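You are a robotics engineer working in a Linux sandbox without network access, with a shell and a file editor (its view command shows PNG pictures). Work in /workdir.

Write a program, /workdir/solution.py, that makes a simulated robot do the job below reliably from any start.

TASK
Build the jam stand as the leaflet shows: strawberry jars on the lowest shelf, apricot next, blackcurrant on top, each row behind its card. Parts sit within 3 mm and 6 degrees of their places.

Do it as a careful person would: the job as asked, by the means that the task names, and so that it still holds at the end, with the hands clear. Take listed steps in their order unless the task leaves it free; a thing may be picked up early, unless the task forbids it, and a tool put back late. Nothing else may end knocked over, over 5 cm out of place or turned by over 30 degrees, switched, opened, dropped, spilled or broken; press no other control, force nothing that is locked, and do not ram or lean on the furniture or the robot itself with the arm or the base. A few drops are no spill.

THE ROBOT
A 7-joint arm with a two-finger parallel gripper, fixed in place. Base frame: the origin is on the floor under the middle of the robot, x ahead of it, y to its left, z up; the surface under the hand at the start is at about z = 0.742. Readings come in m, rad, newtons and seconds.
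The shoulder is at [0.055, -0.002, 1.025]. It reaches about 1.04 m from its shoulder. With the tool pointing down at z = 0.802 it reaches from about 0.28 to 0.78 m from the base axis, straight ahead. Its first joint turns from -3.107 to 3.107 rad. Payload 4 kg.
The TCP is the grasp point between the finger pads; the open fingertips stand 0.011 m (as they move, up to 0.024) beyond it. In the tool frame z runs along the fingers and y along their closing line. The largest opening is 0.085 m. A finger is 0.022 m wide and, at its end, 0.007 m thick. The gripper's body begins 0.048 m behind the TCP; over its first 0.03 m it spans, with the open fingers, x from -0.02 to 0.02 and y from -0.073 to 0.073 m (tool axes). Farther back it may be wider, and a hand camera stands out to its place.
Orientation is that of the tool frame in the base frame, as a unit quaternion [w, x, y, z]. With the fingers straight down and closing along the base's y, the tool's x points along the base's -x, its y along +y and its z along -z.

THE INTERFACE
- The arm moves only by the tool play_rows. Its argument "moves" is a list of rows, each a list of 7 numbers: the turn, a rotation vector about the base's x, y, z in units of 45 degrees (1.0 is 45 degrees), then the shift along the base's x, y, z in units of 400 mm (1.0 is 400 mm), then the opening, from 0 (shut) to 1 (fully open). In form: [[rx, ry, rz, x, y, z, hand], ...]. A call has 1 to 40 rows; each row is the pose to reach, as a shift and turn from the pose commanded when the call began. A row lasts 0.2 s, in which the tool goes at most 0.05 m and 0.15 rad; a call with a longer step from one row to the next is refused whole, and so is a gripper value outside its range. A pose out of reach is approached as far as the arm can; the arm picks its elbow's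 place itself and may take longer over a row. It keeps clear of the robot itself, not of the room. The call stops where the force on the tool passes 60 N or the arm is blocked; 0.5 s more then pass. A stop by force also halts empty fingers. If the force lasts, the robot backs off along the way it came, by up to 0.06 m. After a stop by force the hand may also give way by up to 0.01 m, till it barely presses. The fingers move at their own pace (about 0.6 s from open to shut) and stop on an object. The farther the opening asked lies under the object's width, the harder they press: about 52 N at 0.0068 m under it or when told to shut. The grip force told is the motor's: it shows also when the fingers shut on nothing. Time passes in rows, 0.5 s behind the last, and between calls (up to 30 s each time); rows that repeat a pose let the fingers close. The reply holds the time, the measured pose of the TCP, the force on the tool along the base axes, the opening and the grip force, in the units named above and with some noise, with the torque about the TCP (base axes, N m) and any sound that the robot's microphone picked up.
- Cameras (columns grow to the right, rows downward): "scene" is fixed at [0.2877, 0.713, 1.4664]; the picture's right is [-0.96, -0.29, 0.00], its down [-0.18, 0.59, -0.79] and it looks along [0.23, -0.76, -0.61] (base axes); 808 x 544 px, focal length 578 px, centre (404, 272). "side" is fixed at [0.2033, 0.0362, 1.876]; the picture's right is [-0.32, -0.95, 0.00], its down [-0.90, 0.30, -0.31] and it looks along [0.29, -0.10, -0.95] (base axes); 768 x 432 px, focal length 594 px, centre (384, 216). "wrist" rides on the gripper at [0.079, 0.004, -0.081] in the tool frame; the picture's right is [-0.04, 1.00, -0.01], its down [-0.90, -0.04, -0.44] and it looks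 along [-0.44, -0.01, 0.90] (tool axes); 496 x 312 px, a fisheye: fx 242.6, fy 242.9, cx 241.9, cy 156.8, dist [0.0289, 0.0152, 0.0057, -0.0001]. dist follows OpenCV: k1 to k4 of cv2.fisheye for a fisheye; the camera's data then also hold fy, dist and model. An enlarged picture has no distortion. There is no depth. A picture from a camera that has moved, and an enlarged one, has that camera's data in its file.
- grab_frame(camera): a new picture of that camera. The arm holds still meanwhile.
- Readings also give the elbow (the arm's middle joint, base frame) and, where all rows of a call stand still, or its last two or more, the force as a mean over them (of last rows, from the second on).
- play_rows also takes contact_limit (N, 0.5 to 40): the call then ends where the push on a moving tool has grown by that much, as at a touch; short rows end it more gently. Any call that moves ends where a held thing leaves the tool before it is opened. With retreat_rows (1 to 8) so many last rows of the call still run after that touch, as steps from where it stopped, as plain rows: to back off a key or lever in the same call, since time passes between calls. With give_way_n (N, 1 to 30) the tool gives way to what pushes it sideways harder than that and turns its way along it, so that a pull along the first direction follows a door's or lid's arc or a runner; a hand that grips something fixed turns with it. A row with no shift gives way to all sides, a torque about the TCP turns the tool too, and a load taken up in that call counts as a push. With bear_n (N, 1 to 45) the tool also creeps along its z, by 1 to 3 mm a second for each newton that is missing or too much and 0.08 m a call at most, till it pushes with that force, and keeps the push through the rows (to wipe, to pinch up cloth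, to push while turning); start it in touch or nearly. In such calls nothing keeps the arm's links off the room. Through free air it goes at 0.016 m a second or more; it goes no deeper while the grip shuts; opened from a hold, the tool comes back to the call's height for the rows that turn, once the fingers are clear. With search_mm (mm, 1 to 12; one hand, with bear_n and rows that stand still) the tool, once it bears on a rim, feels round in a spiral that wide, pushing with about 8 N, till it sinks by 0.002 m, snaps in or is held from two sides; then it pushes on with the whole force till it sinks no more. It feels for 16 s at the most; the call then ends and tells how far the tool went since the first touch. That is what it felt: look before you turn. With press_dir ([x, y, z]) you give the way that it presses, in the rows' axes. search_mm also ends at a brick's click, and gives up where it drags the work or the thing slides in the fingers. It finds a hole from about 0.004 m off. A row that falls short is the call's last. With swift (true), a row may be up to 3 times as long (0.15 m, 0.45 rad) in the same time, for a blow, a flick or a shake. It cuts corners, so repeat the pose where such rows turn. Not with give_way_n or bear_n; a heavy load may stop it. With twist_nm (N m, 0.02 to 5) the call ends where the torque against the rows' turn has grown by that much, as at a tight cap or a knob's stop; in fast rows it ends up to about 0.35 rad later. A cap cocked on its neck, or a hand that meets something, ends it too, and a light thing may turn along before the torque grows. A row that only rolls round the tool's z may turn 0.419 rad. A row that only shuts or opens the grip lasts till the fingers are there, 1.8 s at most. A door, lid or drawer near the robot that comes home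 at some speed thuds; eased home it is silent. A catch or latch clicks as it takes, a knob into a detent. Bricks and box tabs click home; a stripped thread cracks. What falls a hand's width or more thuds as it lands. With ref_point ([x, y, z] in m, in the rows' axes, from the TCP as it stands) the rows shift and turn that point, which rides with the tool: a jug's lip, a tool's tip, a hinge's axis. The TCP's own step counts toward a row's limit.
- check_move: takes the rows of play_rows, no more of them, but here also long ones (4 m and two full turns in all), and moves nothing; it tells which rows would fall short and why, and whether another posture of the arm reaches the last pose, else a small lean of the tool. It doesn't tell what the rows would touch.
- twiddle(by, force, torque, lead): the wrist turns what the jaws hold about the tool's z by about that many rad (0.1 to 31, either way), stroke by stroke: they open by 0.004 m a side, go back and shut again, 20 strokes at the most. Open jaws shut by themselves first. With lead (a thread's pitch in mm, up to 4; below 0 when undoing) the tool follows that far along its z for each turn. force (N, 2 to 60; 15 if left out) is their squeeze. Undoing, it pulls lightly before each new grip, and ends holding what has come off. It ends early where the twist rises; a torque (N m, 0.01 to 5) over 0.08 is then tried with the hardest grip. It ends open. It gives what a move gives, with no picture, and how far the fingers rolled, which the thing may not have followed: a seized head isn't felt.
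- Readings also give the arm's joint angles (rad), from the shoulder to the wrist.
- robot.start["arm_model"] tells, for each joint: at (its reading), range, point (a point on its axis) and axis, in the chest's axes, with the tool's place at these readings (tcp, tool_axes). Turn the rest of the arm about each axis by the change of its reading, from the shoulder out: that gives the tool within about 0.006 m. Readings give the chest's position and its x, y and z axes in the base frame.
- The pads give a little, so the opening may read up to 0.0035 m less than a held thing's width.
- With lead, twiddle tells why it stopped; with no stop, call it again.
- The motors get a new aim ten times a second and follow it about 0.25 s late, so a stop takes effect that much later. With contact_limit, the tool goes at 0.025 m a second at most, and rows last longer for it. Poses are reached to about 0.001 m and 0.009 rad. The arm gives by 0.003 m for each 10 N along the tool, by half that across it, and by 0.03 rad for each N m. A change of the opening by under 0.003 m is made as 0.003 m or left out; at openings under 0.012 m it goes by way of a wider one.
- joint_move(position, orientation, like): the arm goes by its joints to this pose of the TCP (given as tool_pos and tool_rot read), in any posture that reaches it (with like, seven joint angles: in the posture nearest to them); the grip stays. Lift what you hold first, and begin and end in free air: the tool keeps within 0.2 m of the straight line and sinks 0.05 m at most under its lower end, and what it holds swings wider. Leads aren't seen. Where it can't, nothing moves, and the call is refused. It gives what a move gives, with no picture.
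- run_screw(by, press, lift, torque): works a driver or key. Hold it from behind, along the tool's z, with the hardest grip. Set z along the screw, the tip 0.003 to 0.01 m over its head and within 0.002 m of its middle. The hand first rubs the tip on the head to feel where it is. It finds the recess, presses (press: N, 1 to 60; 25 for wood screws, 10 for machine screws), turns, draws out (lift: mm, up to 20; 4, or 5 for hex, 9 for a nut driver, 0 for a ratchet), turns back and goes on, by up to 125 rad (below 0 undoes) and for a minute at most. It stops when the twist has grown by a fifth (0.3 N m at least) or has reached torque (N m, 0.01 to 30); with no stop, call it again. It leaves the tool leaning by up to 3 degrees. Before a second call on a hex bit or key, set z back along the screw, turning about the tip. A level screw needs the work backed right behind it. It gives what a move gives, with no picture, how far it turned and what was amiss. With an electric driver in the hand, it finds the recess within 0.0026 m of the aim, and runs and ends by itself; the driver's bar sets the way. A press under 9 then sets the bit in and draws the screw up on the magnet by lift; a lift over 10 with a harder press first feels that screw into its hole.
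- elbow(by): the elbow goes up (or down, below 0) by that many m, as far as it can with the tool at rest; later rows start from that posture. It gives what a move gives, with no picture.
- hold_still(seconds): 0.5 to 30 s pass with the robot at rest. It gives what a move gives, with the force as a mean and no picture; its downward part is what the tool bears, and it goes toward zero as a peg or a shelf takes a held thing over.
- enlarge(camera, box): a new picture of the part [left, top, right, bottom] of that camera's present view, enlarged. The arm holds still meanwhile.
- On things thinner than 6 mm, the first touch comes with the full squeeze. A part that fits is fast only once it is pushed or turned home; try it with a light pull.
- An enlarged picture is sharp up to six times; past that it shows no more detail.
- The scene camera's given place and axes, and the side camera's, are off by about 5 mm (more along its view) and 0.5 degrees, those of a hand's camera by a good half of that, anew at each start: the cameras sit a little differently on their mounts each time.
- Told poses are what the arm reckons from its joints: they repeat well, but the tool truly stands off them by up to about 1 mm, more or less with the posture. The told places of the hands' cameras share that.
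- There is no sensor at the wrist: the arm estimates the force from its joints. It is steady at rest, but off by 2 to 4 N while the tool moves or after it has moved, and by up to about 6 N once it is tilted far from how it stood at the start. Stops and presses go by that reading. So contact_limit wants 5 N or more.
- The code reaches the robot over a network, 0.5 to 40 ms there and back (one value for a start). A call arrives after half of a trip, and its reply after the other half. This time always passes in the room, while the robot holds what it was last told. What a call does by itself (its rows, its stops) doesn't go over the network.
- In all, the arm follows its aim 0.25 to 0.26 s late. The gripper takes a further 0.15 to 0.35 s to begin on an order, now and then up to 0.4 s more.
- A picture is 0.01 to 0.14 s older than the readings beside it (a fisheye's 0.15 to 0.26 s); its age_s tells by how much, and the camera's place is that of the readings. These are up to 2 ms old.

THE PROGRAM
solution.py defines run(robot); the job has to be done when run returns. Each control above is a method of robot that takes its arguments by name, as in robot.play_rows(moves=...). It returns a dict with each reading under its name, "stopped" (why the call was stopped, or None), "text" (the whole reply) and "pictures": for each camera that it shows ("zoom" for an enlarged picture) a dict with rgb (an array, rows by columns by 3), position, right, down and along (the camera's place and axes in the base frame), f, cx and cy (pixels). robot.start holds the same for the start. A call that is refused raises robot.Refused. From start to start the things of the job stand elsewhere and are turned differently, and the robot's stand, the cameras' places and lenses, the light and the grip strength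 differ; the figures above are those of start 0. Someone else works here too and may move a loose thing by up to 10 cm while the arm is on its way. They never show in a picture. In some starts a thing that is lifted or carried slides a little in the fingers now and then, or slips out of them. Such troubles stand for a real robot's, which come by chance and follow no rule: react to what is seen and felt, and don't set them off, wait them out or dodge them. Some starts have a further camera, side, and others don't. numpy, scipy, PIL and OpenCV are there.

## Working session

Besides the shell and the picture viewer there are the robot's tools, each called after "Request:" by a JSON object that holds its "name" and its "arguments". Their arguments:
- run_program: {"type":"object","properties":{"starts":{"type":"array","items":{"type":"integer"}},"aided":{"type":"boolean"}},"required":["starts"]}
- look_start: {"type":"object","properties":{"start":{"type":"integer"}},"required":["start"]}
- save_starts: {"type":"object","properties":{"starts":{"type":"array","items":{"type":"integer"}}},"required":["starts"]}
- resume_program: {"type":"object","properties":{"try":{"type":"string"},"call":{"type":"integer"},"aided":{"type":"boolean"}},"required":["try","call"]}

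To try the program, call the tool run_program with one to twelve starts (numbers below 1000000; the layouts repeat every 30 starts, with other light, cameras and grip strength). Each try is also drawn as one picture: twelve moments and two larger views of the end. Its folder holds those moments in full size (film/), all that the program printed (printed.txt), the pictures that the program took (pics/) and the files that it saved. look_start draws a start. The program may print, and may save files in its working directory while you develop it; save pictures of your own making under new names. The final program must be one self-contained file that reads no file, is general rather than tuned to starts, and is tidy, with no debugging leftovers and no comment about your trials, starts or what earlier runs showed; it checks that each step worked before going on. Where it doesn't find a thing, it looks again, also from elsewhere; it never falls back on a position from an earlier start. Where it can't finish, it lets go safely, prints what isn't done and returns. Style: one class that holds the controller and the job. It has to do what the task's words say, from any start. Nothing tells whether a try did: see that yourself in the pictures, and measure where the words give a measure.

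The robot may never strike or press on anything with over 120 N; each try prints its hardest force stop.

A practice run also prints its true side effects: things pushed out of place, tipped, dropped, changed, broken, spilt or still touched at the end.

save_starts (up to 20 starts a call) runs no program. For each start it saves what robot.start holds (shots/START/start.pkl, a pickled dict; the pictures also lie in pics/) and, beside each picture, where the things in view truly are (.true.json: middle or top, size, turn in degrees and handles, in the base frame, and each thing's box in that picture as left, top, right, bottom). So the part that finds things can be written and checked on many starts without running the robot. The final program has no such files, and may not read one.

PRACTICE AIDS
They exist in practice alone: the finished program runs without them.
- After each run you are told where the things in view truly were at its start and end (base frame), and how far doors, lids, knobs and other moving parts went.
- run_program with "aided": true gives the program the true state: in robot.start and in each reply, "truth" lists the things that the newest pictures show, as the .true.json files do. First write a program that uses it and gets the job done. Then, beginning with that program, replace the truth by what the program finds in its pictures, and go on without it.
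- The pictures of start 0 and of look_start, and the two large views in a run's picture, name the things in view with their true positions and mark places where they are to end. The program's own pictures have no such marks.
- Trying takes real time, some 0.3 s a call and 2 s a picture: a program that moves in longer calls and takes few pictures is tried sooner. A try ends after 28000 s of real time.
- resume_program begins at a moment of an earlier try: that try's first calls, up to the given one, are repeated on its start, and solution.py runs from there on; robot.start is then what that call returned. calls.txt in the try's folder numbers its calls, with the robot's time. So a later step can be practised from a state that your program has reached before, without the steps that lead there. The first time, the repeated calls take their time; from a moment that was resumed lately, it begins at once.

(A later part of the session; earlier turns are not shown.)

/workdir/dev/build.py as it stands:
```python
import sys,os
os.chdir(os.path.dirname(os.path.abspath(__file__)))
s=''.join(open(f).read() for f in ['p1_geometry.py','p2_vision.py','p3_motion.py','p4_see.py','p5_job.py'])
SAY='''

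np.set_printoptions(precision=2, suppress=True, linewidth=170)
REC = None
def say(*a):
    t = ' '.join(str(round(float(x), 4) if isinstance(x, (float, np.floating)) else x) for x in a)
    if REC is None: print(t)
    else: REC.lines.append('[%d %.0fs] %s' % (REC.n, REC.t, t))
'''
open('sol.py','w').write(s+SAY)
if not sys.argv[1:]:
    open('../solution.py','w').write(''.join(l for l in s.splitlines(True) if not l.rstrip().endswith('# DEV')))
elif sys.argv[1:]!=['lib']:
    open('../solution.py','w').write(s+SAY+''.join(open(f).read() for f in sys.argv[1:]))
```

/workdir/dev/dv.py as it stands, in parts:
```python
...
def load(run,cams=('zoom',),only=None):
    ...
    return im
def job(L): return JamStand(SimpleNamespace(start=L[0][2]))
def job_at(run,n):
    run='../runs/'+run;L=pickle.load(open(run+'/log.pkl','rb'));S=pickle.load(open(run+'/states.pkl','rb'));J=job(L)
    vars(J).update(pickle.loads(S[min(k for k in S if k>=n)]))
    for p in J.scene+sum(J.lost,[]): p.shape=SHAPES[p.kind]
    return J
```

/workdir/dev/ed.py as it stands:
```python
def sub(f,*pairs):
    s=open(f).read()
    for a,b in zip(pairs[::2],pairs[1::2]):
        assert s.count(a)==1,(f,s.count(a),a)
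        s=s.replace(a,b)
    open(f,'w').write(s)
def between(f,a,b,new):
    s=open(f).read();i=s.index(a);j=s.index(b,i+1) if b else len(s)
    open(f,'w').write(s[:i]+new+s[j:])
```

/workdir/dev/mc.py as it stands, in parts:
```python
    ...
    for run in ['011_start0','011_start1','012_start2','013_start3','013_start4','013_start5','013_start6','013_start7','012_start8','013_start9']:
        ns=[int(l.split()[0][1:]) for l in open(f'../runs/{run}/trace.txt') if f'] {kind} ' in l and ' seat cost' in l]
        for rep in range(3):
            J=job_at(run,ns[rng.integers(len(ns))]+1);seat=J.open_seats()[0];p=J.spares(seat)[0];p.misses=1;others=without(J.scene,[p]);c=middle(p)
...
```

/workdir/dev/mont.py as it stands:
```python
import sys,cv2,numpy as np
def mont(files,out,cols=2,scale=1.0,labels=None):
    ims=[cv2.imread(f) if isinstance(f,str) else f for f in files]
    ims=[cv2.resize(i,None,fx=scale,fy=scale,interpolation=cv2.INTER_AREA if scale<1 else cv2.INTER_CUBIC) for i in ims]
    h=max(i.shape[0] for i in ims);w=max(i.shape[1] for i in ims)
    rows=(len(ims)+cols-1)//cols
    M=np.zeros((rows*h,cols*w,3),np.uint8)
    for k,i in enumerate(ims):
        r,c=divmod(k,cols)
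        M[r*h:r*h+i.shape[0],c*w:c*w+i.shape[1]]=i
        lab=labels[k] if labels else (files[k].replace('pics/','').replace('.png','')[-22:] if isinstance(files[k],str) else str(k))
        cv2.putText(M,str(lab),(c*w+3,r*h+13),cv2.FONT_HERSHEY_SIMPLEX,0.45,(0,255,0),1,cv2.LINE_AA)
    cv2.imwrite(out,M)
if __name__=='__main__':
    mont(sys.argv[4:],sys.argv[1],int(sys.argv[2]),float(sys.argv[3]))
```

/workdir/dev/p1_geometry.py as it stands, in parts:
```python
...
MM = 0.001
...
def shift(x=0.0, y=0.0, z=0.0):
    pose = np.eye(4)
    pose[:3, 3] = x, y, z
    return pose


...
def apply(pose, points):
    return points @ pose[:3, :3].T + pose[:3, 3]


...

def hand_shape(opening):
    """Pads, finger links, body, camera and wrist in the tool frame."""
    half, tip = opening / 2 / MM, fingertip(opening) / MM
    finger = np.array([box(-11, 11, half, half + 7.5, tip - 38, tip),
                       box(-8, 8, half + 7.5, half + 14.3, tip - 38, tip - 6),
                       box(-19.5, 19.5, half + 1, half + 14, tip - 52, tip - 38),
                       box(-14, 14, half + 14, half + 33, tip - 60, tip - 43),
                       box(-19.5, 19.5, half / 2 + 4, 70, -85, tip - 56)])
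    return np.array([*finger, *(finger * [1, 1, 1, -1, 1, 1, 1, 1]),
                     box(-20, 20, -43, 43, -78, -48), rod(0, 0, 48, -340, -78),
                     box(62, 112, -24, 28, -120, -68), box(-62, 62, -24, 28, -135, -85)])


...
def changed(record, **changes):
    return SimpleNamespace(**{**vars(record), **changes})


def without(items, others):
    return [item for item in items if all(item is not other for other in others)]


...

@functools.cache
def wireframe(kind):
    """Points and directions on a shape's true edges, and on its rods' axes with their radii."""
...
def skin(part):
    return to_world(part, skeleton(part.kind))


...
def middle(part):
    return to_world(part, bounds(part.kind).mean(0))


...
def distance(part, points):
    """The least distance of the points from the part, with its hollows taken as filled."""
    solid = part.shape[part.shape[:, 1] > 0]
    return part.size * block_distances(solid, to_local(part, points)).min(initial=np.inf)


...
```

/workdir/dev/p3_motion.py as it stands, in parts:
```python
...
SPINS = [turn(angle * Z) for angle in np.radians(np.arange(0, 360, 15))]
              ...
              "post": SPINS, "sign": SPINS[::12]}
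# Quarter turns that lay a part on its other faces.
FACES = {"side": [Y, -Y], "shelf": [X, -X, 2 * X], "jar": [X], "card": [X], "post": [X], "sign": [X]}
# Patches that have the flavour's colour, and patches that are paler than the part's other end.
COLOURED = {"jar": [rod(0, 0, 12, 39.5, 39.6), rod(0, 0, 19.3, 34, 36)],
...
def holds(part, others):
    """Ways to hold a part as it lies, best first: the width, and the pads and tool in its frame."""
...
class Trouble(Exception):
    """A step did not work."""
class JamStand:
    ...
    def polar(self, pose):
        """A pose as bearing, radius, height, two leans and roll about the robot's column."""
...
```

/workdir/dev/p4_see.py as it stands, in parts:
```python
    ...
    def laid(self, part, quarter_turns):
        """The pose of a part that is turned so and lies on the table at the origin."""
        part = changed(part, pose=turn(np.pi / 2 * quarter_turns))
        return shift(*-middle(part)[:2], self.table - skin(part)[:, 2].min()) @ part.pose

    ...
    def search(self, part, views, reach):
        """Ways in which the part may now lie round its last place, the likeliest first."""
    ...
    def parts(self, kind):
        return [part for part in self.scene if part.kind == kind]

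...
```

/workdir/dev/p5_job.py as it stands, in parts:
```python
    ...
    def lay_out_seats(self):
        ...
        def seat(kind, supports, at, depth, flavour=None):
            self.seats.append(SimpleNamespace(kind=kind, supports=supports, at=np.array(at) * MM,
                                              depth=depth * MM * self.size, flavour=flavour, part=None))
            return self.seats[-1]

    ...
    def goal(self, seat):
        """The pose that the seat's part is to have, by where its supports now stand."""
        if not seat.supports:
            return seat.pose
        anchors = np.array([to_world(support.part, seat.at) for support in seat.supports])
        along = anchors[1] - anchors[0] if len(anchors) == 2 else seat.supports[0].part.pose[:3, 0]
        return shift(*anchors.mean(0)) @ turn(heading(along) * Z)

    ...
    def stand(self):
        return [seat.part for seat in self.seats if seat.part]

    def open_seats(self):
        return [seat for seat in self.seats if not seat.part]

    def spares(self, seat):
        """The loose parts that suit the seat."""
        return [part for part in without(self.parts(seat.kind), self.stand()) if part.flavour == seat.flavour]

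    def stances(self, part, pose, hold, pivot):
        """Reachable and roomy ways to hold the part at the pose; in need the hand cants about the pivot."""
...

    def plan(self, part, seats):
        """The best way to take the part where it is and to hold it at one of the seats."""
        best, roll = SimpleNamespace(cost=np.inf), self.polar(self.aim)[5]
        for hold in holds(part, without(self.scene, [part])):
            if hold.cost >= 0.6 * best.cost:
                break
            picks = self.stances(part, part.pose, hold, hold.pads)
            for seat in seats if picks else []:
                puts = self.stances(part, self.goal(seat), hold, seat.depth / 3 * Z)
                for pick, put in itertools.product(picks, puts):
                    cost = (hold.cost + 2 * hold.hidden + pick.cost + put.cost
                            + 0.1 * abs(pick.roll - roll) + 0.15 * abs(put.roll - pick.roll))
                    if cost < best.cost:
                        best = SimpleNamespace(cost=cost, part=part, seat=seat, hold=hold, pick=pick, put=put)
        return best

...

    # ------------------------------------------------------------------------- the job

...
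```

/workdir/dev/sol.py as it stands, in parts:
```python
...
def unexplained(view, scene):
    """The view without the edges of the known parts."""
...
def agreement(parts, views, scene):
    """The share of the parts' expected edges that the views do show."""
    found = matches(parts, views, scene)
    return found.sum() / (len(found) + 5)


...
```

```bash
cd /workdir/dev && export OMP_NUM_THREADS=1 OPENBLAS_NUM_THREADS=1 && python3 - <<'E'
from ed import *
between('p5_job.py','    def plan(self','    # ------------------------------------------------------------------------- the job','''    def plan(self, part, pose, seats):
        """The best way to take the part at the pose and to hold it at one of the seats."""
        best, roll = SimpleNamespace(cost=np.inf), self.polar(self.aim)[5]
        for hold in holds(changed(part, pose=pose), without(self.scene, [part]) if pose is part.pose else []):
            if hold.cost >= max(0.6 * best.cost, best.cost - 8):
                break
            picks = self.stances(part, pose, hold, hold.pads)
            for seat in seats if picks else []:
                puts = self.stances(part, self.goal(seat), hold, seat.depth / 3 * Z)
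                for pick, put in itertools.product(picks, puts):
                    cost = (hold.cost + 2 * hold.hidden + pick.cost + put.cost + seat.cost
                            + 0.1 * abs(pick.roll - roll) + 0.15 * abs(put.roll - pick.roll))
                    if cost < best.cost:
                        best = SimpleNamespace(cost=cost, part=part, seat=seat, hold=hold, pick=pick, put=put)
        return best

    def free_places(self, part):
        """Roomy places on the table or the bare base where the part could stand or lie."""
        others, places, used = without(self.scene, [part]), [], []
        spots = [spot for spot in self.spots if 0.3 < np.hypot(*(spot[:3, 3] - self.shoulder)[:2]) < 0.6]
        spots.sort(key=lambda spot: -min(distance(other, apply(spot, self.table * Z)[None]) for other in others))
        base, *built = self.stand()
        spots.insert(0, shift(z=18 * MM * self.size - self.table) @ base.pose @ shift(y=-15 * MM))
        for spot in spots[len(built) > 2:]:
            if len(used) < 4 and all(np.hypot(*(old - spot)[:2, 3]) > 90 * MM for old in used):
                used.append(spot)
                for spin, face in itertools.product(SPINS[::3], [0 * X, *RESTS[part.kind]]):
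                    pose = spot @ spin @ self.laid(part, face)
                    points = skin(changed(part, pose=shift(z=10 * MM) @ pose))
                    if min(distance(other, points) for other in others) > 8 * MM:
                        places.append(SimpleNamespace(supports=[], pose=pose, depth=0))
        return places

    def next_move(self, part, seat):
        """The first move of the shortest way to the seat, by places where the hand can take a new hold."""
        targets, places = [seat], None
        while targets:
            plan = self.plan(part, part.pose, targets)
            if plan.cost < np.inf:
                return plan
            places = without(places or self.free_places(part), targets)
            costs = [self.plan(part, place.pose, targets[:3]).cost for place in places]
            for place, cost in zip(places, costs):
                place.cost = cost - min(*costs, 99)
            targets = sorted((place for place in places if place.cost < 8), key=lambda place: place.cost)[:24]
        return plan

    def choose(self):
        """The next move: stray parts first, from the top, and else the part that is easiest to place."""
        first, *rest = self.open_seats()
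        seats = [first, *(seat for seat in rest if seat.kind == first.kind == "card")]
        pairs = [(part, seat) for seat in seats for part in self.spares(seat)]
        if not any(part.misses for part, _ in pairs):
            plans = [self.plan(part, part.pose, [seat]) for part, seat in pairs]
            if any(plan.cost < np.inf for plan in plans):
                return min(plans, key=lambda plan: plan.cost)
        for part, seat in sorted(pairs, key=lambda pair: (not pair[0].misses, -middle(pair[0])[2])):
            here = SimpleNamespace(supports=[], pose=shift(z=5 * MM) @ part.pose, depth=0, cost=0)
            if self.plan(part, part.pose, [here]).cost < np.inf:
                plan = self.next_move(part, seat)
                if plan.cost < np.inf:
                    return plan
        raise Trouble(f"the hand can't get at the {first.kind}")

''')
sub('p5_job.py','''at=np.array(at) * MM,
                                              depth=depth * MM * self.size, flavour=flavour, part=None))''','''at=np.array(at) * MM, cost=0,
                                              depth=depth * MM * self.size, flavour=flavour, part=None))''')
sub('p3_motion.py','''# Quarter turns that lay a part on its other faces.
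''','''# Quarter turns that lay a part on the faces it may fall on, and on those it may be set down on.
''','''# Patches that have''','''RESTS = {**FACES, "shelf": [Y, -Y, 2 * X], "card": [X, -X], "sign": [Y, -Y, X]}
# Patches that have''')
E
python3 build.py lib; sed -i 's/for rep in range(3)/for rep in range(2)/' mc.py
(nohup python3 mc.py 0 side shelf jar > o1.txt 2>&1 & nohup python3 mc.py 0 sign card post > o2.txt 2>&1 &) ; sleep 570; cat o1.txt o2.txt
```

```text
Traceback (most recent call last):
  File "/workdir/dev/mc.py", line 18, in <module>
    try: pl=J.choose()
            ~~~~~~~~^^
  File "/workdir/dev/sol.py", line 1319, in choose
    plan = self.next_move(part, seat)
  File "/workdir/dev/sol.py", line 1301, in next_move
    costs = [self.plan(part, place.pose, targets[:3]).cost for place in places]
             ~~~~~~~~~^^^^^^^^^^^^^^^^^^^^^^^^^^^^^^^
  File "/workdir/dev/sol.py", line 1270, in plan
    cost = (hold.cost + 2 * hold.hidden + pick.cost + put.cost + seat.cost
                                                                 ^^^^^^^^^
AttributeError: 'types.SimpleNamespace' object has no attribute 'cost'
Traceback (most recent call last):
  File "/workdir/dev/mc.py", line 18, in <module>
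    try: pl=J.choose()
            ~~~~~~~~^^
  File "/workdir/dev/sol.py", line 1319, in choose
    plan = self.next_move(part, seat)
  File "/workdir/dev/sol.py", line 1301, in next_move
    costs = [self.plan(part, place.pose, targets[:3]).cost for place in places]
             ~~~~~~~~~^^^^^^^^^^^^^^^^^^^^^^^^^^^^^^^
  File "/workdir/dev/sol.py", line 1270, in plan
    cost = (hold.cost + 2 * hold.hidden + pick.cost + put.cost + seat.cost
                                                                 ^^^^^^^^^
AttributeError: 'types.SimpleNamespace' object has no attribute 'cost'
```

```bash
cd /workdir/dev && export OMP_NUM_THREADS=1 OPENBLAS_NUM_THREADS=1 && sed -i 's/^    return J$/    for s in J.seats: s.cost=0\n    return J/' dv.py
(nohup python3 mc.py 0 side shelf jar > o1.txt 2>&1 & nohup python3 mc.py 0 sign card post > o2.txt 2>&1 &) ; for i in $(seq 57); do sleep 10; pgrep -f mc.py >/dev/null || break; done; tail -n 3 o1.txt o2.txt
```

```text
==> o1.txt <==
side 325s lS lS lS luS luS X(r0.25 g17) lS lS S lS S luS luS luS lS lS luS oluS lS lS

==> o2.txt <==
```

```bash
cd /workdir/dev; for i in $(seq 57); do sleep 10; pgrep -f mc.py >/dev/null || break; done; tail -n 3 o1.txt o2.txt
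```

```text
==> o1.txt <==
side 325s lS lS lS luS luS X(r0.25 g17) lS lS S lS S luS luS luS lS lS luS oluS lS lS

==> o2.txt <==
```

```bash
cd /workdir/dev && pkill -f mc.py; export OMP_NUM_THREADS=1 OPENBLAS_NUM_THREADS=1 && python3 - <<'E'
from ed import *
between('p5_job.py','        targets, places = [seat], None','    def choose','''        targets, places = [seat], self.free_places(part)
        for _ in range(3):
            plan = self.plan(part, part.pose, targets)
            if plan.cost < np.inf:
                return plan
            for place in places:
                place.cost = self.plan(part, place.pose, targets[:3]).cost
            targets = sorted((place for place in places if place.cost < np.inf), key=lambda place: place.cost)
            places = without(places, targets)
            say('  level', len(targets), len(places))  # DEV
        return self.plan(part, part.pose, targets)

''')
sub('p5_job.py','''        for hold in holds(changed(part, pose=pose), without(self.scene, [part]) if pose is part.pose else []):
            if hold.cost >= max(0.6 * best.cost, best.cost - 8):
                break
            picks = self.stances(part, pose, hold, hold.pads)
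            for seat in seats if picks else []:
                puts = self.stances(part, self.goal(seat), hold, seat.depth / 3 * Z)
''','''        for hold in holds(changed(part, pose=pose), without(self.scene, [part]) if pose is part.pose else []):
            if not any(worth_trying(hold, seat) for seat in seats):
                break
            picks = self.stances(part, pose, hold, hold.pads)
            for seat in (seat for seat in seats if picks and worth_trying(hold, seat)):
                puts = self.stances(part, self.goal(seat), hold, seat.depth / 3 * Z)
''','''        best, roll = SimpleNamespace(cost=np.inf), self.polar(self.aim)[5]
''','''        def worth_trying(hold, seat):
            return hold.cost + seat.cost < max(0.6 * best.cost - 0.5, best.cost - 8)

        best, roll = SimpleNamespace(cost=np.inf), self.polar(self.aim)[5]
''')
E
python3 build.py lib; sed "s/\['011_start0',.*\]:/['011_start0']:/" mc.py > mc1.py; timeout 400 python3 -m cProfile -s cumtime mc1.py 0 sign | head -24 | cut -c1-110
```

```text
sign 56s X(r0.60 g19) X(r0.59 g21)
         41815381 function calls (41799199 primitive calls) in 56.731 seconds

   Ordered by: cumulative time

   ncalls  tottime  percall  cumtime  percall filename:lineno(function)
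    397/1    0.005    0.000   56.736   56.736 {built-in method builtins.exec}
        1    0.009    0.009   56.736   56.736 mc1.py:1(<module>)
        2    0.000    0.000   55.869   27.935 sol.py:1310(choose)
        2    0.005    0.002   55.793   27.896 sol.py:1296(next_move)
      442    0.123    0.000   54.502    0.123 sol.py:1260(plan)
     7362    1.142    0.000   27.168    0.004 sol.py:631(holds)
    17277    0.664    0.000   26.797    0.002 sol.py:1241(stances)
   176438    0.980    0.000   21.871    0.000 sol.py:275(distance)
    27514    0.386    0.000   21.718    0.001 sol.py:671(clearance)
   176478    6.660    0.000   18.184    0.000 sol.py:169(block_distances)
    50370    0.103    0.000   12.605    0.000 sol.py:657(hand)
    50373    0.777    0.000   12.503    0.000 sol.py:132(hand_shape)
  1105382   10.881    0.000   10.881    0.000 {method 'reduce' of 'numpy.ufunc' objects}
   453400    2.648    0.000   10.833    0.000 sol.py:94(box)
    47120    1.301    0.000    9.250    0.000 sol.py:771(posture)
    41712    0.136    0.000    8.234    0.000 sol.py:782(strain)
   509230    5.615    0.000    8.139    0.000 _index_tricks_impl.py:344(__getitem__)
    45162    0.106    0.000    7.756    0.000 sol.py:645(<genexpr>)
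```

```bash
cd /workdir/dev && export OMP_NUM_THREADS=1 OPENBLAS_NUM_THREADS=1 && python3 - <<'E'
from dv import *
ns=[int(l.split()[0][1:]) for l in open(f'../runs/011_start0/trace.txt') if f'] sign ' in l and ' seat cost' in l]
J=job_at('011_start0',ns[0]+1);p,=J.parts('sign');P=J.free_places(p);print(len(P))
for f in (X,-X):
    p.pose=shift(*middle(changed(p,pose=P[0].pose))[:2])@J.laid(p,f)
    H=list(holds(p,[]));E=[q for q in P if abs(q.pose[2,0])>.9]
    print(len(E),[(round(h.cost,1),len(J.stances(p,p.pose,h,h.pads)),sum(len(J.stances(p,q.pose,h,0*Z)) for q in E)) for h in H if h.cost>14])
print([(round(np.hypot(*(q.pose[:2,3]-J.shoulder[:2])),2),round(J.plan(p,q.pose,[J.seats[-1]]).cost,1)) for q in E][:12])
E
```

```text
128
64 [(14.9, 1, 36), (14.9, 1, 40), (14.9, 1, 40), (14.9, 1, 36), (14.9, 1, 40), (14.9, 1, 40), (16.0, 1, 38), (16.0, 1, 46), (16.0, 1, 46), (16.0, 1, 38), (16.0, 1, 46), (16.0, 1, 46)]
64 [(14.9, 1, 36), (14.9, 1, 40), (14.9, 1, 40), (14.9, 1, 36), (14.9, 1, 40), (14.9, 1, 40), (16.0, 1, 38), (16.0, 1, 46), (16.0, 1, 46), (16.0, 1, 38), (16.0, 1, 46), (16.0, 1, 46)]
[(np.float64(0.48), inf), (np.float64(0.44), np.float64(5.7)), (np.float64(0.47), np.float64(4.4)), (np.float64(0.45), np.float64(4.2)), (np.float64(0.46), np.float64(4.4)), (np.float64(0.47), np.float64(4.1)), (np.float64(0.44), np.float64(5.0)), (np.float64(0.48), np.float64(10.9)), (np.float64(0.44), np.float64(5.7)), (np.float64(0.48), inf), (np.float64(0.45), np.float64(4.2)), (np.float64(0.47), np.float64(4.4))]
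```

```bash
cd /workdir/dev && export OMP_NUM_THREADS=1 OPENBLAS_NUM_THREADS=1 && python3 - <<'E'
from ed import *
sub('p5_job.py','''            for place in places:
                place.cost = self.plan(part, place.pose, targets[:3]).cost
''','''            best_of_face = {tuple(self.goal(place)[2, :3].round()): place for place in targets[::-1]}
            for place in places:
                place.cost = self.plan(part, place.pose, [*best_of_face.values(), *targets[1:2]]).cost
''')
sub('p1_geometry.py','def hand_shape(opening):','@functools.cache\ndef hand_shape(opening):')
E
python3 build.py lib
(nohup python3 mc.py 0 jar shelf > o1.txt 2>&1 & nohup python3 mc.py 0 sign card post > o2.txt 2>&1 &) ; for i in $(seq 57); do sleep 10; pgrep -f mc.py >/dev/null || break; done; tail -n 3 o1.txt o2.txt
```

```text
==> o1.txt <==
jar 316s oX(r0.35 g24) uS S S ooX(r0.56 g40) S oX(r0.43 g22) ooX(r0.45 g3) ooX(r0.64 g64) S uS S X(r0.54 g7) S ooX(r0.53 g229) X(r0.51 g38) S oX(r0.41 g11) oX(r0.37 g54) S

==> o2.txt <==
sign 511s X(r0.60 g19) X(r0.59 g21) lS lS luS X(r0.62 g5) lS lS lS lS luS luS llS lS llS lS luS lluS X(r0.64 g41) lS
```

```bash
cd /workdir/dev && export OMP_NUM_THREADS=1 OPENBLAS_NUM_THREADS=1 && cat > st.py <<'E'
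# offline search: st.py run:call:kind:nviews ...
from dv import *
for a in sys.argv[1:]:
    run,n,kind,k=a.split(':');n=int(n);S=pickle.load(open(f'../runs/{run}/states.pkl','rb'));ks=sorted(S)
    J=job_at(run,n);J0=job_at(run,25);V,L=load('../runs/'+run,only=ks[:8]+[q for q in ks if q<=n][-int(k):])
    for v in V: v.pose=v.told@J.mount
    J.backdrop=[unexplained(v,J0.scene) for v in V[:8]];V=V[8:]
    if not J.lost:
        J.lost=[[p] for p in without(J.parts(kind),J.stand()) if agreement([p],V,J.scene)<.5];J.scene=without(J.scene,sum(J.lost,[]))
    for g in J.lost:
        if g[0].kind==kind:
            t=time.time();sol.say=lambda *x:print(a,str(x[3:]).replace('np.float64','').replace('.0,',',').replace('.0]',']'));J.search(g[0],V,.3)
E
timeout 570 python3 st.py 014_start11:200:shelf:2 014_start12:191:shelf:2 014_start13:198:shelf:2 014_start12:788:post:8 014_start12:788:card:8 014_start10:132:side:2 014_start11:162:shelf:8; cat o1.txt o2.txt
```

```text
jar 316s oX(r0.35 g24) uS S S ooX(r0.56 g40) S oX(r0.43 g22) ooX(r0.45 g3) ooX(r0.64 g64) S uS S X(r0.54 g7) S ooX(r0.53 g229) X(r0.51 g38) S oX(r0.41 g11) oX(r0.37 g54) S
sign 511s X(r0.60 g19) X(r0.59 g21) lS lS luS X(r0.62 g5) lS lS lS lS luS luS llS lS llS lS luS lluS X(r0.64 g41) lSTraceback (most recent call last):
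  File "/workdir/dev/st.py", line 7, in <module>
    J.backdrop=[unexplained(v,J0.scene) for v in V[:8]];V=V[8:]
                ~~~~~~~~~~~^^^^^^^^^^^^
  File "/workdir/dev/sol.py", line 355, in unexplained
    points, directions = seen_edges(view, scene, [])
                         ~~~~~~~~~~^^^^^^^^^^^^^^^^^
  File "/workdir/dev/sol.py", line 346, in seen_edges
    points, directions = np.concatenate([outline(part, eye) for part in parts], axis=1)
                         ~~~~~~~~~~~~~~^^^^^^^^^^^^^^^^^^^^^^^^^^^^^^^^^^^^^^^^^^^^^^^^
ValueError: need at least one array to concatenate
```

```bash
cd /workdir/dev; ps aux | grep mc.py | head; wc -l p*.py; cat o1.txt o2.txt; cat p5_job.py
```

```text
agent     5796  0.0  0.0   4320  2652 ?        S    00:42   0:00 grep mc.py
  290 p1_geometry.py
  298 p2_vision.py
  291 p3_motion.py
  318 p4_see.py
  269 p5_job.py
 1466 total
jar 316s oX(r0.35 g24) uS S S ooX(r0.56 g40) S oX(r0.43 g22) ooX(r0.45 g3) ooX(r0.64 g64) S uS S X(r0.54 g7) S ooX(r0.53 g229) X(r0.51 g38) S oX(r0.41 g11) oX(r0.37 g54) S
sign 511s X(r0.60 g19) X(r0.59 g21) lS lS luS X(r0.62 g5) lS lS lS lS luS luS llS lS llS lS luS lluS X(r0.64 g41) lS

    # ------------------------------------------------------------------------ planning

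    def lay_out_seats(self):
        """The leaflet's steps: what goes where on which earlier parts, and how deep it sinks in."""
        def seat(kind, supports, at, depth, flavour=None):
            self.seats.append(SimpleNamespace(kind=kind, supports=supports, at=np.array(at) * MM, cost=0,
                                              depth=depth * MM * self.size, flavour=flavour, part=None))
            return self.seats[-1]

        base = seat("base", [], (0, 0, 0), 0)
        base.part, = self.parts("base")
        sides = [seat("side", [base], (x, -8, 8), 10) for x in (-103, 103)]
        shelves = [seat("shelf", sides, (0, 60 * i - 60, 30 + 28 * i), 12.3) for i in range(3)]
        for (shelf, flavour), x in itertools.product(zip(shelves, FLAVOURS), (0, -62, 62)):
            seat("jar", [shelf], (x, 5.5, 5), 9, flavour)
        for shelf, flavour in zip(shelves, FLAVOURS):
            seat("card", [shelf], (0, -22.5, 4), 10, flavour)
        posts = [seat("post", [base], (x, 98, 8), 24) for x in (-70, 70)]
        seat("sign", posts, (0, 0, 150), 20)

    def goal(self, seat):
        """The pose that the seat's part is to have, by where its supports now stand."""
        if not seat.supports:
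            return seat.pose
        anchors = np.array([to_world(support.part, seat.at) for support in seat.supports])
        along = anchors[1] - anchors[0] if len(anchors) == 2 else seat.supports[0].part.pose[:3, 0]
        return shift(*anchors.mean(0)) @ turn(heading(along) * Z)

    def sits(self, part, seat):
        errors = [difference(self.goal(seat) @ spin, part.pose) for spin in SYMMETRIES[part.kind]]
        return (upright(part.pose) and np.linalg.norm(errors[0][:3]) < 3 * MM
                and (part.kind in ROUND or min(abs(error[5]) for error in errors) < 0.09))

    def stand(self):
        return [seat.part for seat in self.seats if seat.part]

    def open_seats(self):
        return [seat for seat in self.seats if not seat.part]

    def spares(self, seat):
        """The loose parts that suit the seat."""
        return [part for part in without(self.parts(seat.kind), self.stand()) if part.flavour == seat.flavour]

    def stances(self, part, pose, hold, pivot):
        """Reachable and roomy ways to hold the part at the pose; in need the hand cants about the pivot."""
        others, result = without(self.scene, [part]), []
        for spin in SYMMETRIES[part.kind]:
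            if (pose @ spin @ hold.grasp)[2, 2] > -0.55:
                continue
            axis = np.cross(hold.grasp[:3, 1], (pose @ spin)[2, :3])
            for cant in np.radians([0, 2, -2, 4, -4, 6, -6]):
                lean = spin @ shift(*pivot) @ turn(cant * axis) @ shift(*-pivot)
                tool = pose @ lean @ hold.grasp
                strain = max(self.strain(tool), self.strain(shift(z=30 * MM) @ tool))
                if strain < 1:
                    room = clearance(tool, hold.width, others)
                    if room > 0.2 * MM and hand_points(tool, hold.width)[:, 2].min() > self.table - 2 * MM:
                        cost = 2 * strain + 40 * abs(cant) + 10 * np.exp(-room / (3 * MM))
                        result.append(SimpleNamespace(cost=cost, lean=lean, roll=self.polar(tool)[5]))
                    break
        return result

    def plan(self, part, pose, seats):
        """The best way to take the part at the pose and to hold it at one of the seats."""
        def worth_trying(hold, seat):
            return hold.cost + seat.cost < max(0.6 * best.cost - 0.5, best.cost - 8)

        best, roll = SimpleNamespace(cost=np.inf), self.polar(self.aim)[5]
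        for hold in holds(changed(part, pose=pose), without(self.scene, [part]) if pose is part.pose else []):
            if not any(worth_trying(hold, seat) for seat in seats):
                break
            picks = self.stances(part, pose, hold, hold.pads)
            for seat in (seat for seat in seats if picks and worth_trying(hold, seat)):
                puts = self.stances(part, self.goal(seat), hold, seat.depth / 3 * Z)
                for pick, put in itertools.product(picks, puts):
                    cost = (hold.cost + 2 * hold.hidden + pick.cost + put.cost + seat.cost
                            + 0.1 * abs(pick.roll - roll) + 0.15 * abs(put.roll - pick.roll))
                    if cost < best.cost:
                        best = SimpleNamespace(cost=cost, part=part, seat=seat, hold=hold, pick=pick, put=put)
        return best

    def free_places(self, part):
        """Roomy places on the table or the bare base where the part could stand or lie."""
        others, places, used = without(self.scene, [part]), [], []
        spots = [spot for spot in self.spots if 0.3 < np.hypot(*(spot[:3, 3] - self.shoulder)[:2]) < 0.6]
        spots.sort(key=lambda spot: -min(distance(other, apply(spot, self.table * Z)[None]) for other in others))
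        base, *built = self.stand()
        spots.insert(0, shift(z=18 * MM * self.size - self.table) @ base.pose @ shift(y=-15 * MM))
        for spot in spots[len(built) > 2:]:
            if len(used) < 4 and all(np.hypot(*(old - spot)[:2, 3]) > 90 * MM for old in used):
                used.append(spot)
                for spin, face in itertools.product(SPINS[::3], [0 * X, *RESTS[part.kind]]):
                    pose = spot @ spin @ self.laid(part, face)
                    points = skin(changed(part, pose=shift(z=10 * MM) @ pose))
                    if min(distance(other, points) for other in others) > 8 * MM:
                        places.append(SimpleNamespace(supports=[], pose=pose, depth=0))
        return places

    def next_move(self, part, seat):
        """The first move of the shortest way to the seat, by places where the hand can take a new hold."""
        targets, places = [seat], self.free_places(part)
        for _ in range(3):
            plan = self.plan(part, part.pose, targets)
            if plan.cost < np.inf:
                return plan
            best_of_face = {tuple(self.goal(place)[2, :3].round()): place for place in targets[::-1]}
            for place in places:
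                place.cost = self.plan(part, place.pose, [*best_of_face.values(), *targets[1:2]]).cost
            targets = sorted((place for place in places if place.cost < np.inf), key=lambda place: place.cost)
            places = without(places, targets)
            say('  level', len(targets), len(places))  # DEV
        return self.plan(part, part.pose, targets)

    def choose(self):
        """The next move: stray parts first, from the top, and else the part that is easiest to place."""
        first, *rest = self.open_seats()
        seats = [first, *(seat for seat in rest if seat.kind == first.kind == "card")]
        pairs = [(part, seat) for seat in seats for part in self.spares(seat)]
        if not any(part.misses for part, _ in pairs):
            plans = [self.plan(part, part.pose, [seat]) for part, seat in pairs]
            if any(plan.cost < np.inf for plan in plans):
                return min(plans, key=lambda plan: plan.cost)
        for part, seat in sorted(pairs, key=lambda pair: (not pair[0].misses, -middle(pair[0])[2])):
            here = SimpleNamespace(supports=[], pose=shift(z=5 * MM) @ part.pose, depth=0, cost=0)
            if self.plan(part, part.pose, [here]).cost < np.inf:
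                plan = self.next_move(part, seat)
                if plan.cost < np.inf:
                    return plan
        raise Trouble(f"the hand can't get at the {first.kind}")

    # ------------------------------------------------------------------------- the job

    def spread(self, pose, plan):
        """An opening that shares the room beside the part between its side and its neighbours'."""
        others, width = without(self.scene, [plan.part]), plan.hold.width
        shut = clearance(pose, width, others)
        gap = next((gap for gap in (8 * MM, 5 * MM, 3 * MM)
                    if clearance(pose, width + 2 * gap, others) > min(gap / 2, 0.8 * shut)), 2 * MM)
        return min(width + 2 * gap, FULL_OPENING)

    def take(self, plan):
        part, grasp = plan.part, plan.pick.lean @ plan.hold.grasp
        if self.locate([part], [self.look_at(part, part.pose @ grasp)]) < (0.3 if part.misses else 0.6):
            raise Trouble(f"the {part.kind} is no longer where it was")
        pose = part.pose @ grasp
        ready = self.above(pose, min(self.aim[2, 3], skin(part)[:, 2].max() + 32 * MM) - pose[2, 3])
        self.grip = self.spread(pose, plan)
        self.creep(self.above(pose, self.aim[2, 3] - pose[2, 3]), ready)
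        self.trim(ready, ready[:3, 3])
        bias, edgewise = inverse(ready) @ self.aim, part.kind == "card" and plan.hold.width > 10 * MM
        # A fallen card is so thin that the fingertips first feel for the table.
        if edgewise and not self.creep(shift(z=-14 * MM) @ pose @ bias, pace=2.2 * MM):
            rise = hand_points(self.tool, self.opening)[:, 2].min() - skin(part)[:, 2].min()
            say('  table', rise * 1000)  # DEV
            pose = shift(z=np.clip(rise + MM, -4 * MM, 4 * MM)) @ pose
        if not self.creep(pose @ bias) and not self.is_at(pose, 3 * MM):
            raise Trouble(f"the fingers met something beside the {part.kind}")
        self.set_grip(plan.hold.width - (1.5 * MM if edgewise else 8 * MM))
        self.settle()
        error = difference(np.eye(4), inverse(self.tool) @ pose)
        say('  closed', round(self.opening * 1000, 1), round(plan.hold.width * 1000, 1), error * 1000)  # DEV
        self.load = changed(plan, held=motion(error * [1, 0, 1, 0, 1, 0]) @ inverse(plan.hold.grasp),
                            origin=SimpleNamespace(supports=[], pose=part.pose, depth=20 * MM))
        self.check_load()
        self.slide(shift(z=30 * MM) @ self.aim)
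        self.check_load()

    def put(self, seat, stance):
        """Lowers the load into the seat by sight, then by feel. True if it went in."""
        def target():
            return self.goal(seat) @ stance.lean @ inverse(self.load.held)

        kind, sag = self.load.part.kind, None
        for count in (5, 11, 27):
            for aside in (shift(*self.goal(seat)[:3, 1] * ASIDE.get(kind, 0)), shift()):
                hover = self.above(aside @ target(), seat.depth + 26 * MM)
                if self.strain(hover) < 1.1 and self.room(hover) > 2 * MM:
                    break
            self.travel(hover)
            view = self.look()
            self.check_load()
            self.gauge(view, sag)
            if seat.supports and self.locate(self.stand(), [view]) < 0.5:
                return False
            entry = shift(z=seat.depth + 9 * MM) @ target()
            self.creep(entry)
            self.trim(entry, (entry @ self.load.held)[:3, 3])
            rim = self.feel(target(), seat.depth, PROBES[:count])
            if rim is None:
                return True
            if kind in (*ROUND, "card"):
                sag = max(rim - seat.depth, -2 * MM)
        return False

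    def feel(self, target, depth, probes):
        """Lowers the load here and there until it sinks in; if it never does, gives the rim's height."""
        entry, heights = self.aim, []
        for probe in probes:
            over = shift(*turn(heading(entry[:3, 1]) * Z)[:2, :2] @ probe) @ entry
            if heights:
                self.slide(shift(z=(entry - self.aim)[2, 3]) @ self.aim, over)
            self.creep(shift(z=-depth - 19 * MM) @ over, pace=2.2 * MM)
            self.check_load()
            heights.append((self.tool - target)[2, 3])
            say('  poke', (probe * 1000).round(1).tolist().__repr__().replace('[', '(').replace(']', ')'), 'err', difference(np.eye(4), inverse(target @ self.load.held) @ self.tool @ self.load.held) * 1000)  # DEV
            if not depth or heights[-1] < min(max(depth, *heights) - 3.5 * MM, 8.5 * MM):
                return None
        self.slide(over)
        return np.median(heights)

    def let_go(self):
        """Opens the hand just wide enough and draws it up off the part."""
        load, self.load = self.load, None
        load.part.pose = self.tool @ load.held
        self.set_grip(self.spread(self.tool, load))
        self.slide(self.above(self.aim, max(skin(load.part)[:, 2].max() - self.aim[2, 3], 0) + 30 * MM))

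    def carry_out(self, plan):
        """Moves one part and checks that it stands where it should."""
        part, seat = plan.part, plan.seat
        say(part.kind, part.flavour, 'seat' if seat.supports else seat.pose[2, :3], 'cost', round(plan.cost, 2), plan.hold.pads * 1000, 'pitch', round(np.degrees(np.arccos(-plan.hold.grasp[2, 2] * 0.9999))))  # DEV
        self.take(plan)
        if not self.put(seat, plan.put):
            raise Trouble(f"the {part.kind} did not go into its place")
        self.let_go()
        part.pose = self.goal(seat)
        views = [self.look_at(part, self.aim)]
        if seat.supports:
            self.locate(self.stand(), views)
        if not (self.is_seated(part, seat, views) if seat.supports else self.locate([part], views) > 0.45):
            raise Trouble(f"the {part.kind} does not sit right")
        seat.part = part

    def free_hand(self):
        """Takes what the hand still holds back to where it was, and lifts the open hand clear."""
        if self.load:
            with contextlib.suppress(Trouble):
                self.check_load()
                self.put(self.load.origin, self.load.pick)
            self.let_go()
        self.slide(self.above(self.aim, np.clip(self.table + 0.25 - self.aim[2, 3], 0, 0.1)))

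    def build(self):
        """Looks the table over and does every step that is still open. True if none was."""
        self.survey(self.tour())
        count = len(self.open_seats())
        for _ in range(count + 3):
            if self.open_seats():
                self.carry_out(self.choose())
        return count == 0

    def run(self):
        for _ in range(self.ROUNDS):
            try:
                if self.build():
                    print("The jam stand is built.")
                    return
            except (Trouble, self.robot.Refused) as trouble:
                print(f"Looking again: {trouble}.")
                say('TROUBLE', trouble)  # DEV
                with contextlib.suppress(self.robot.Refused):
                    self.free_hand()
        todo = [f"{seat.flavour or ''} {seat.kind}".strip() for seat in self.open_seats()]
        print("Not done:", ", ".join(todo) or ("the last check" if self.seats else "the whole stand"))


def run(robot):
    JamStand(robot).run()
```

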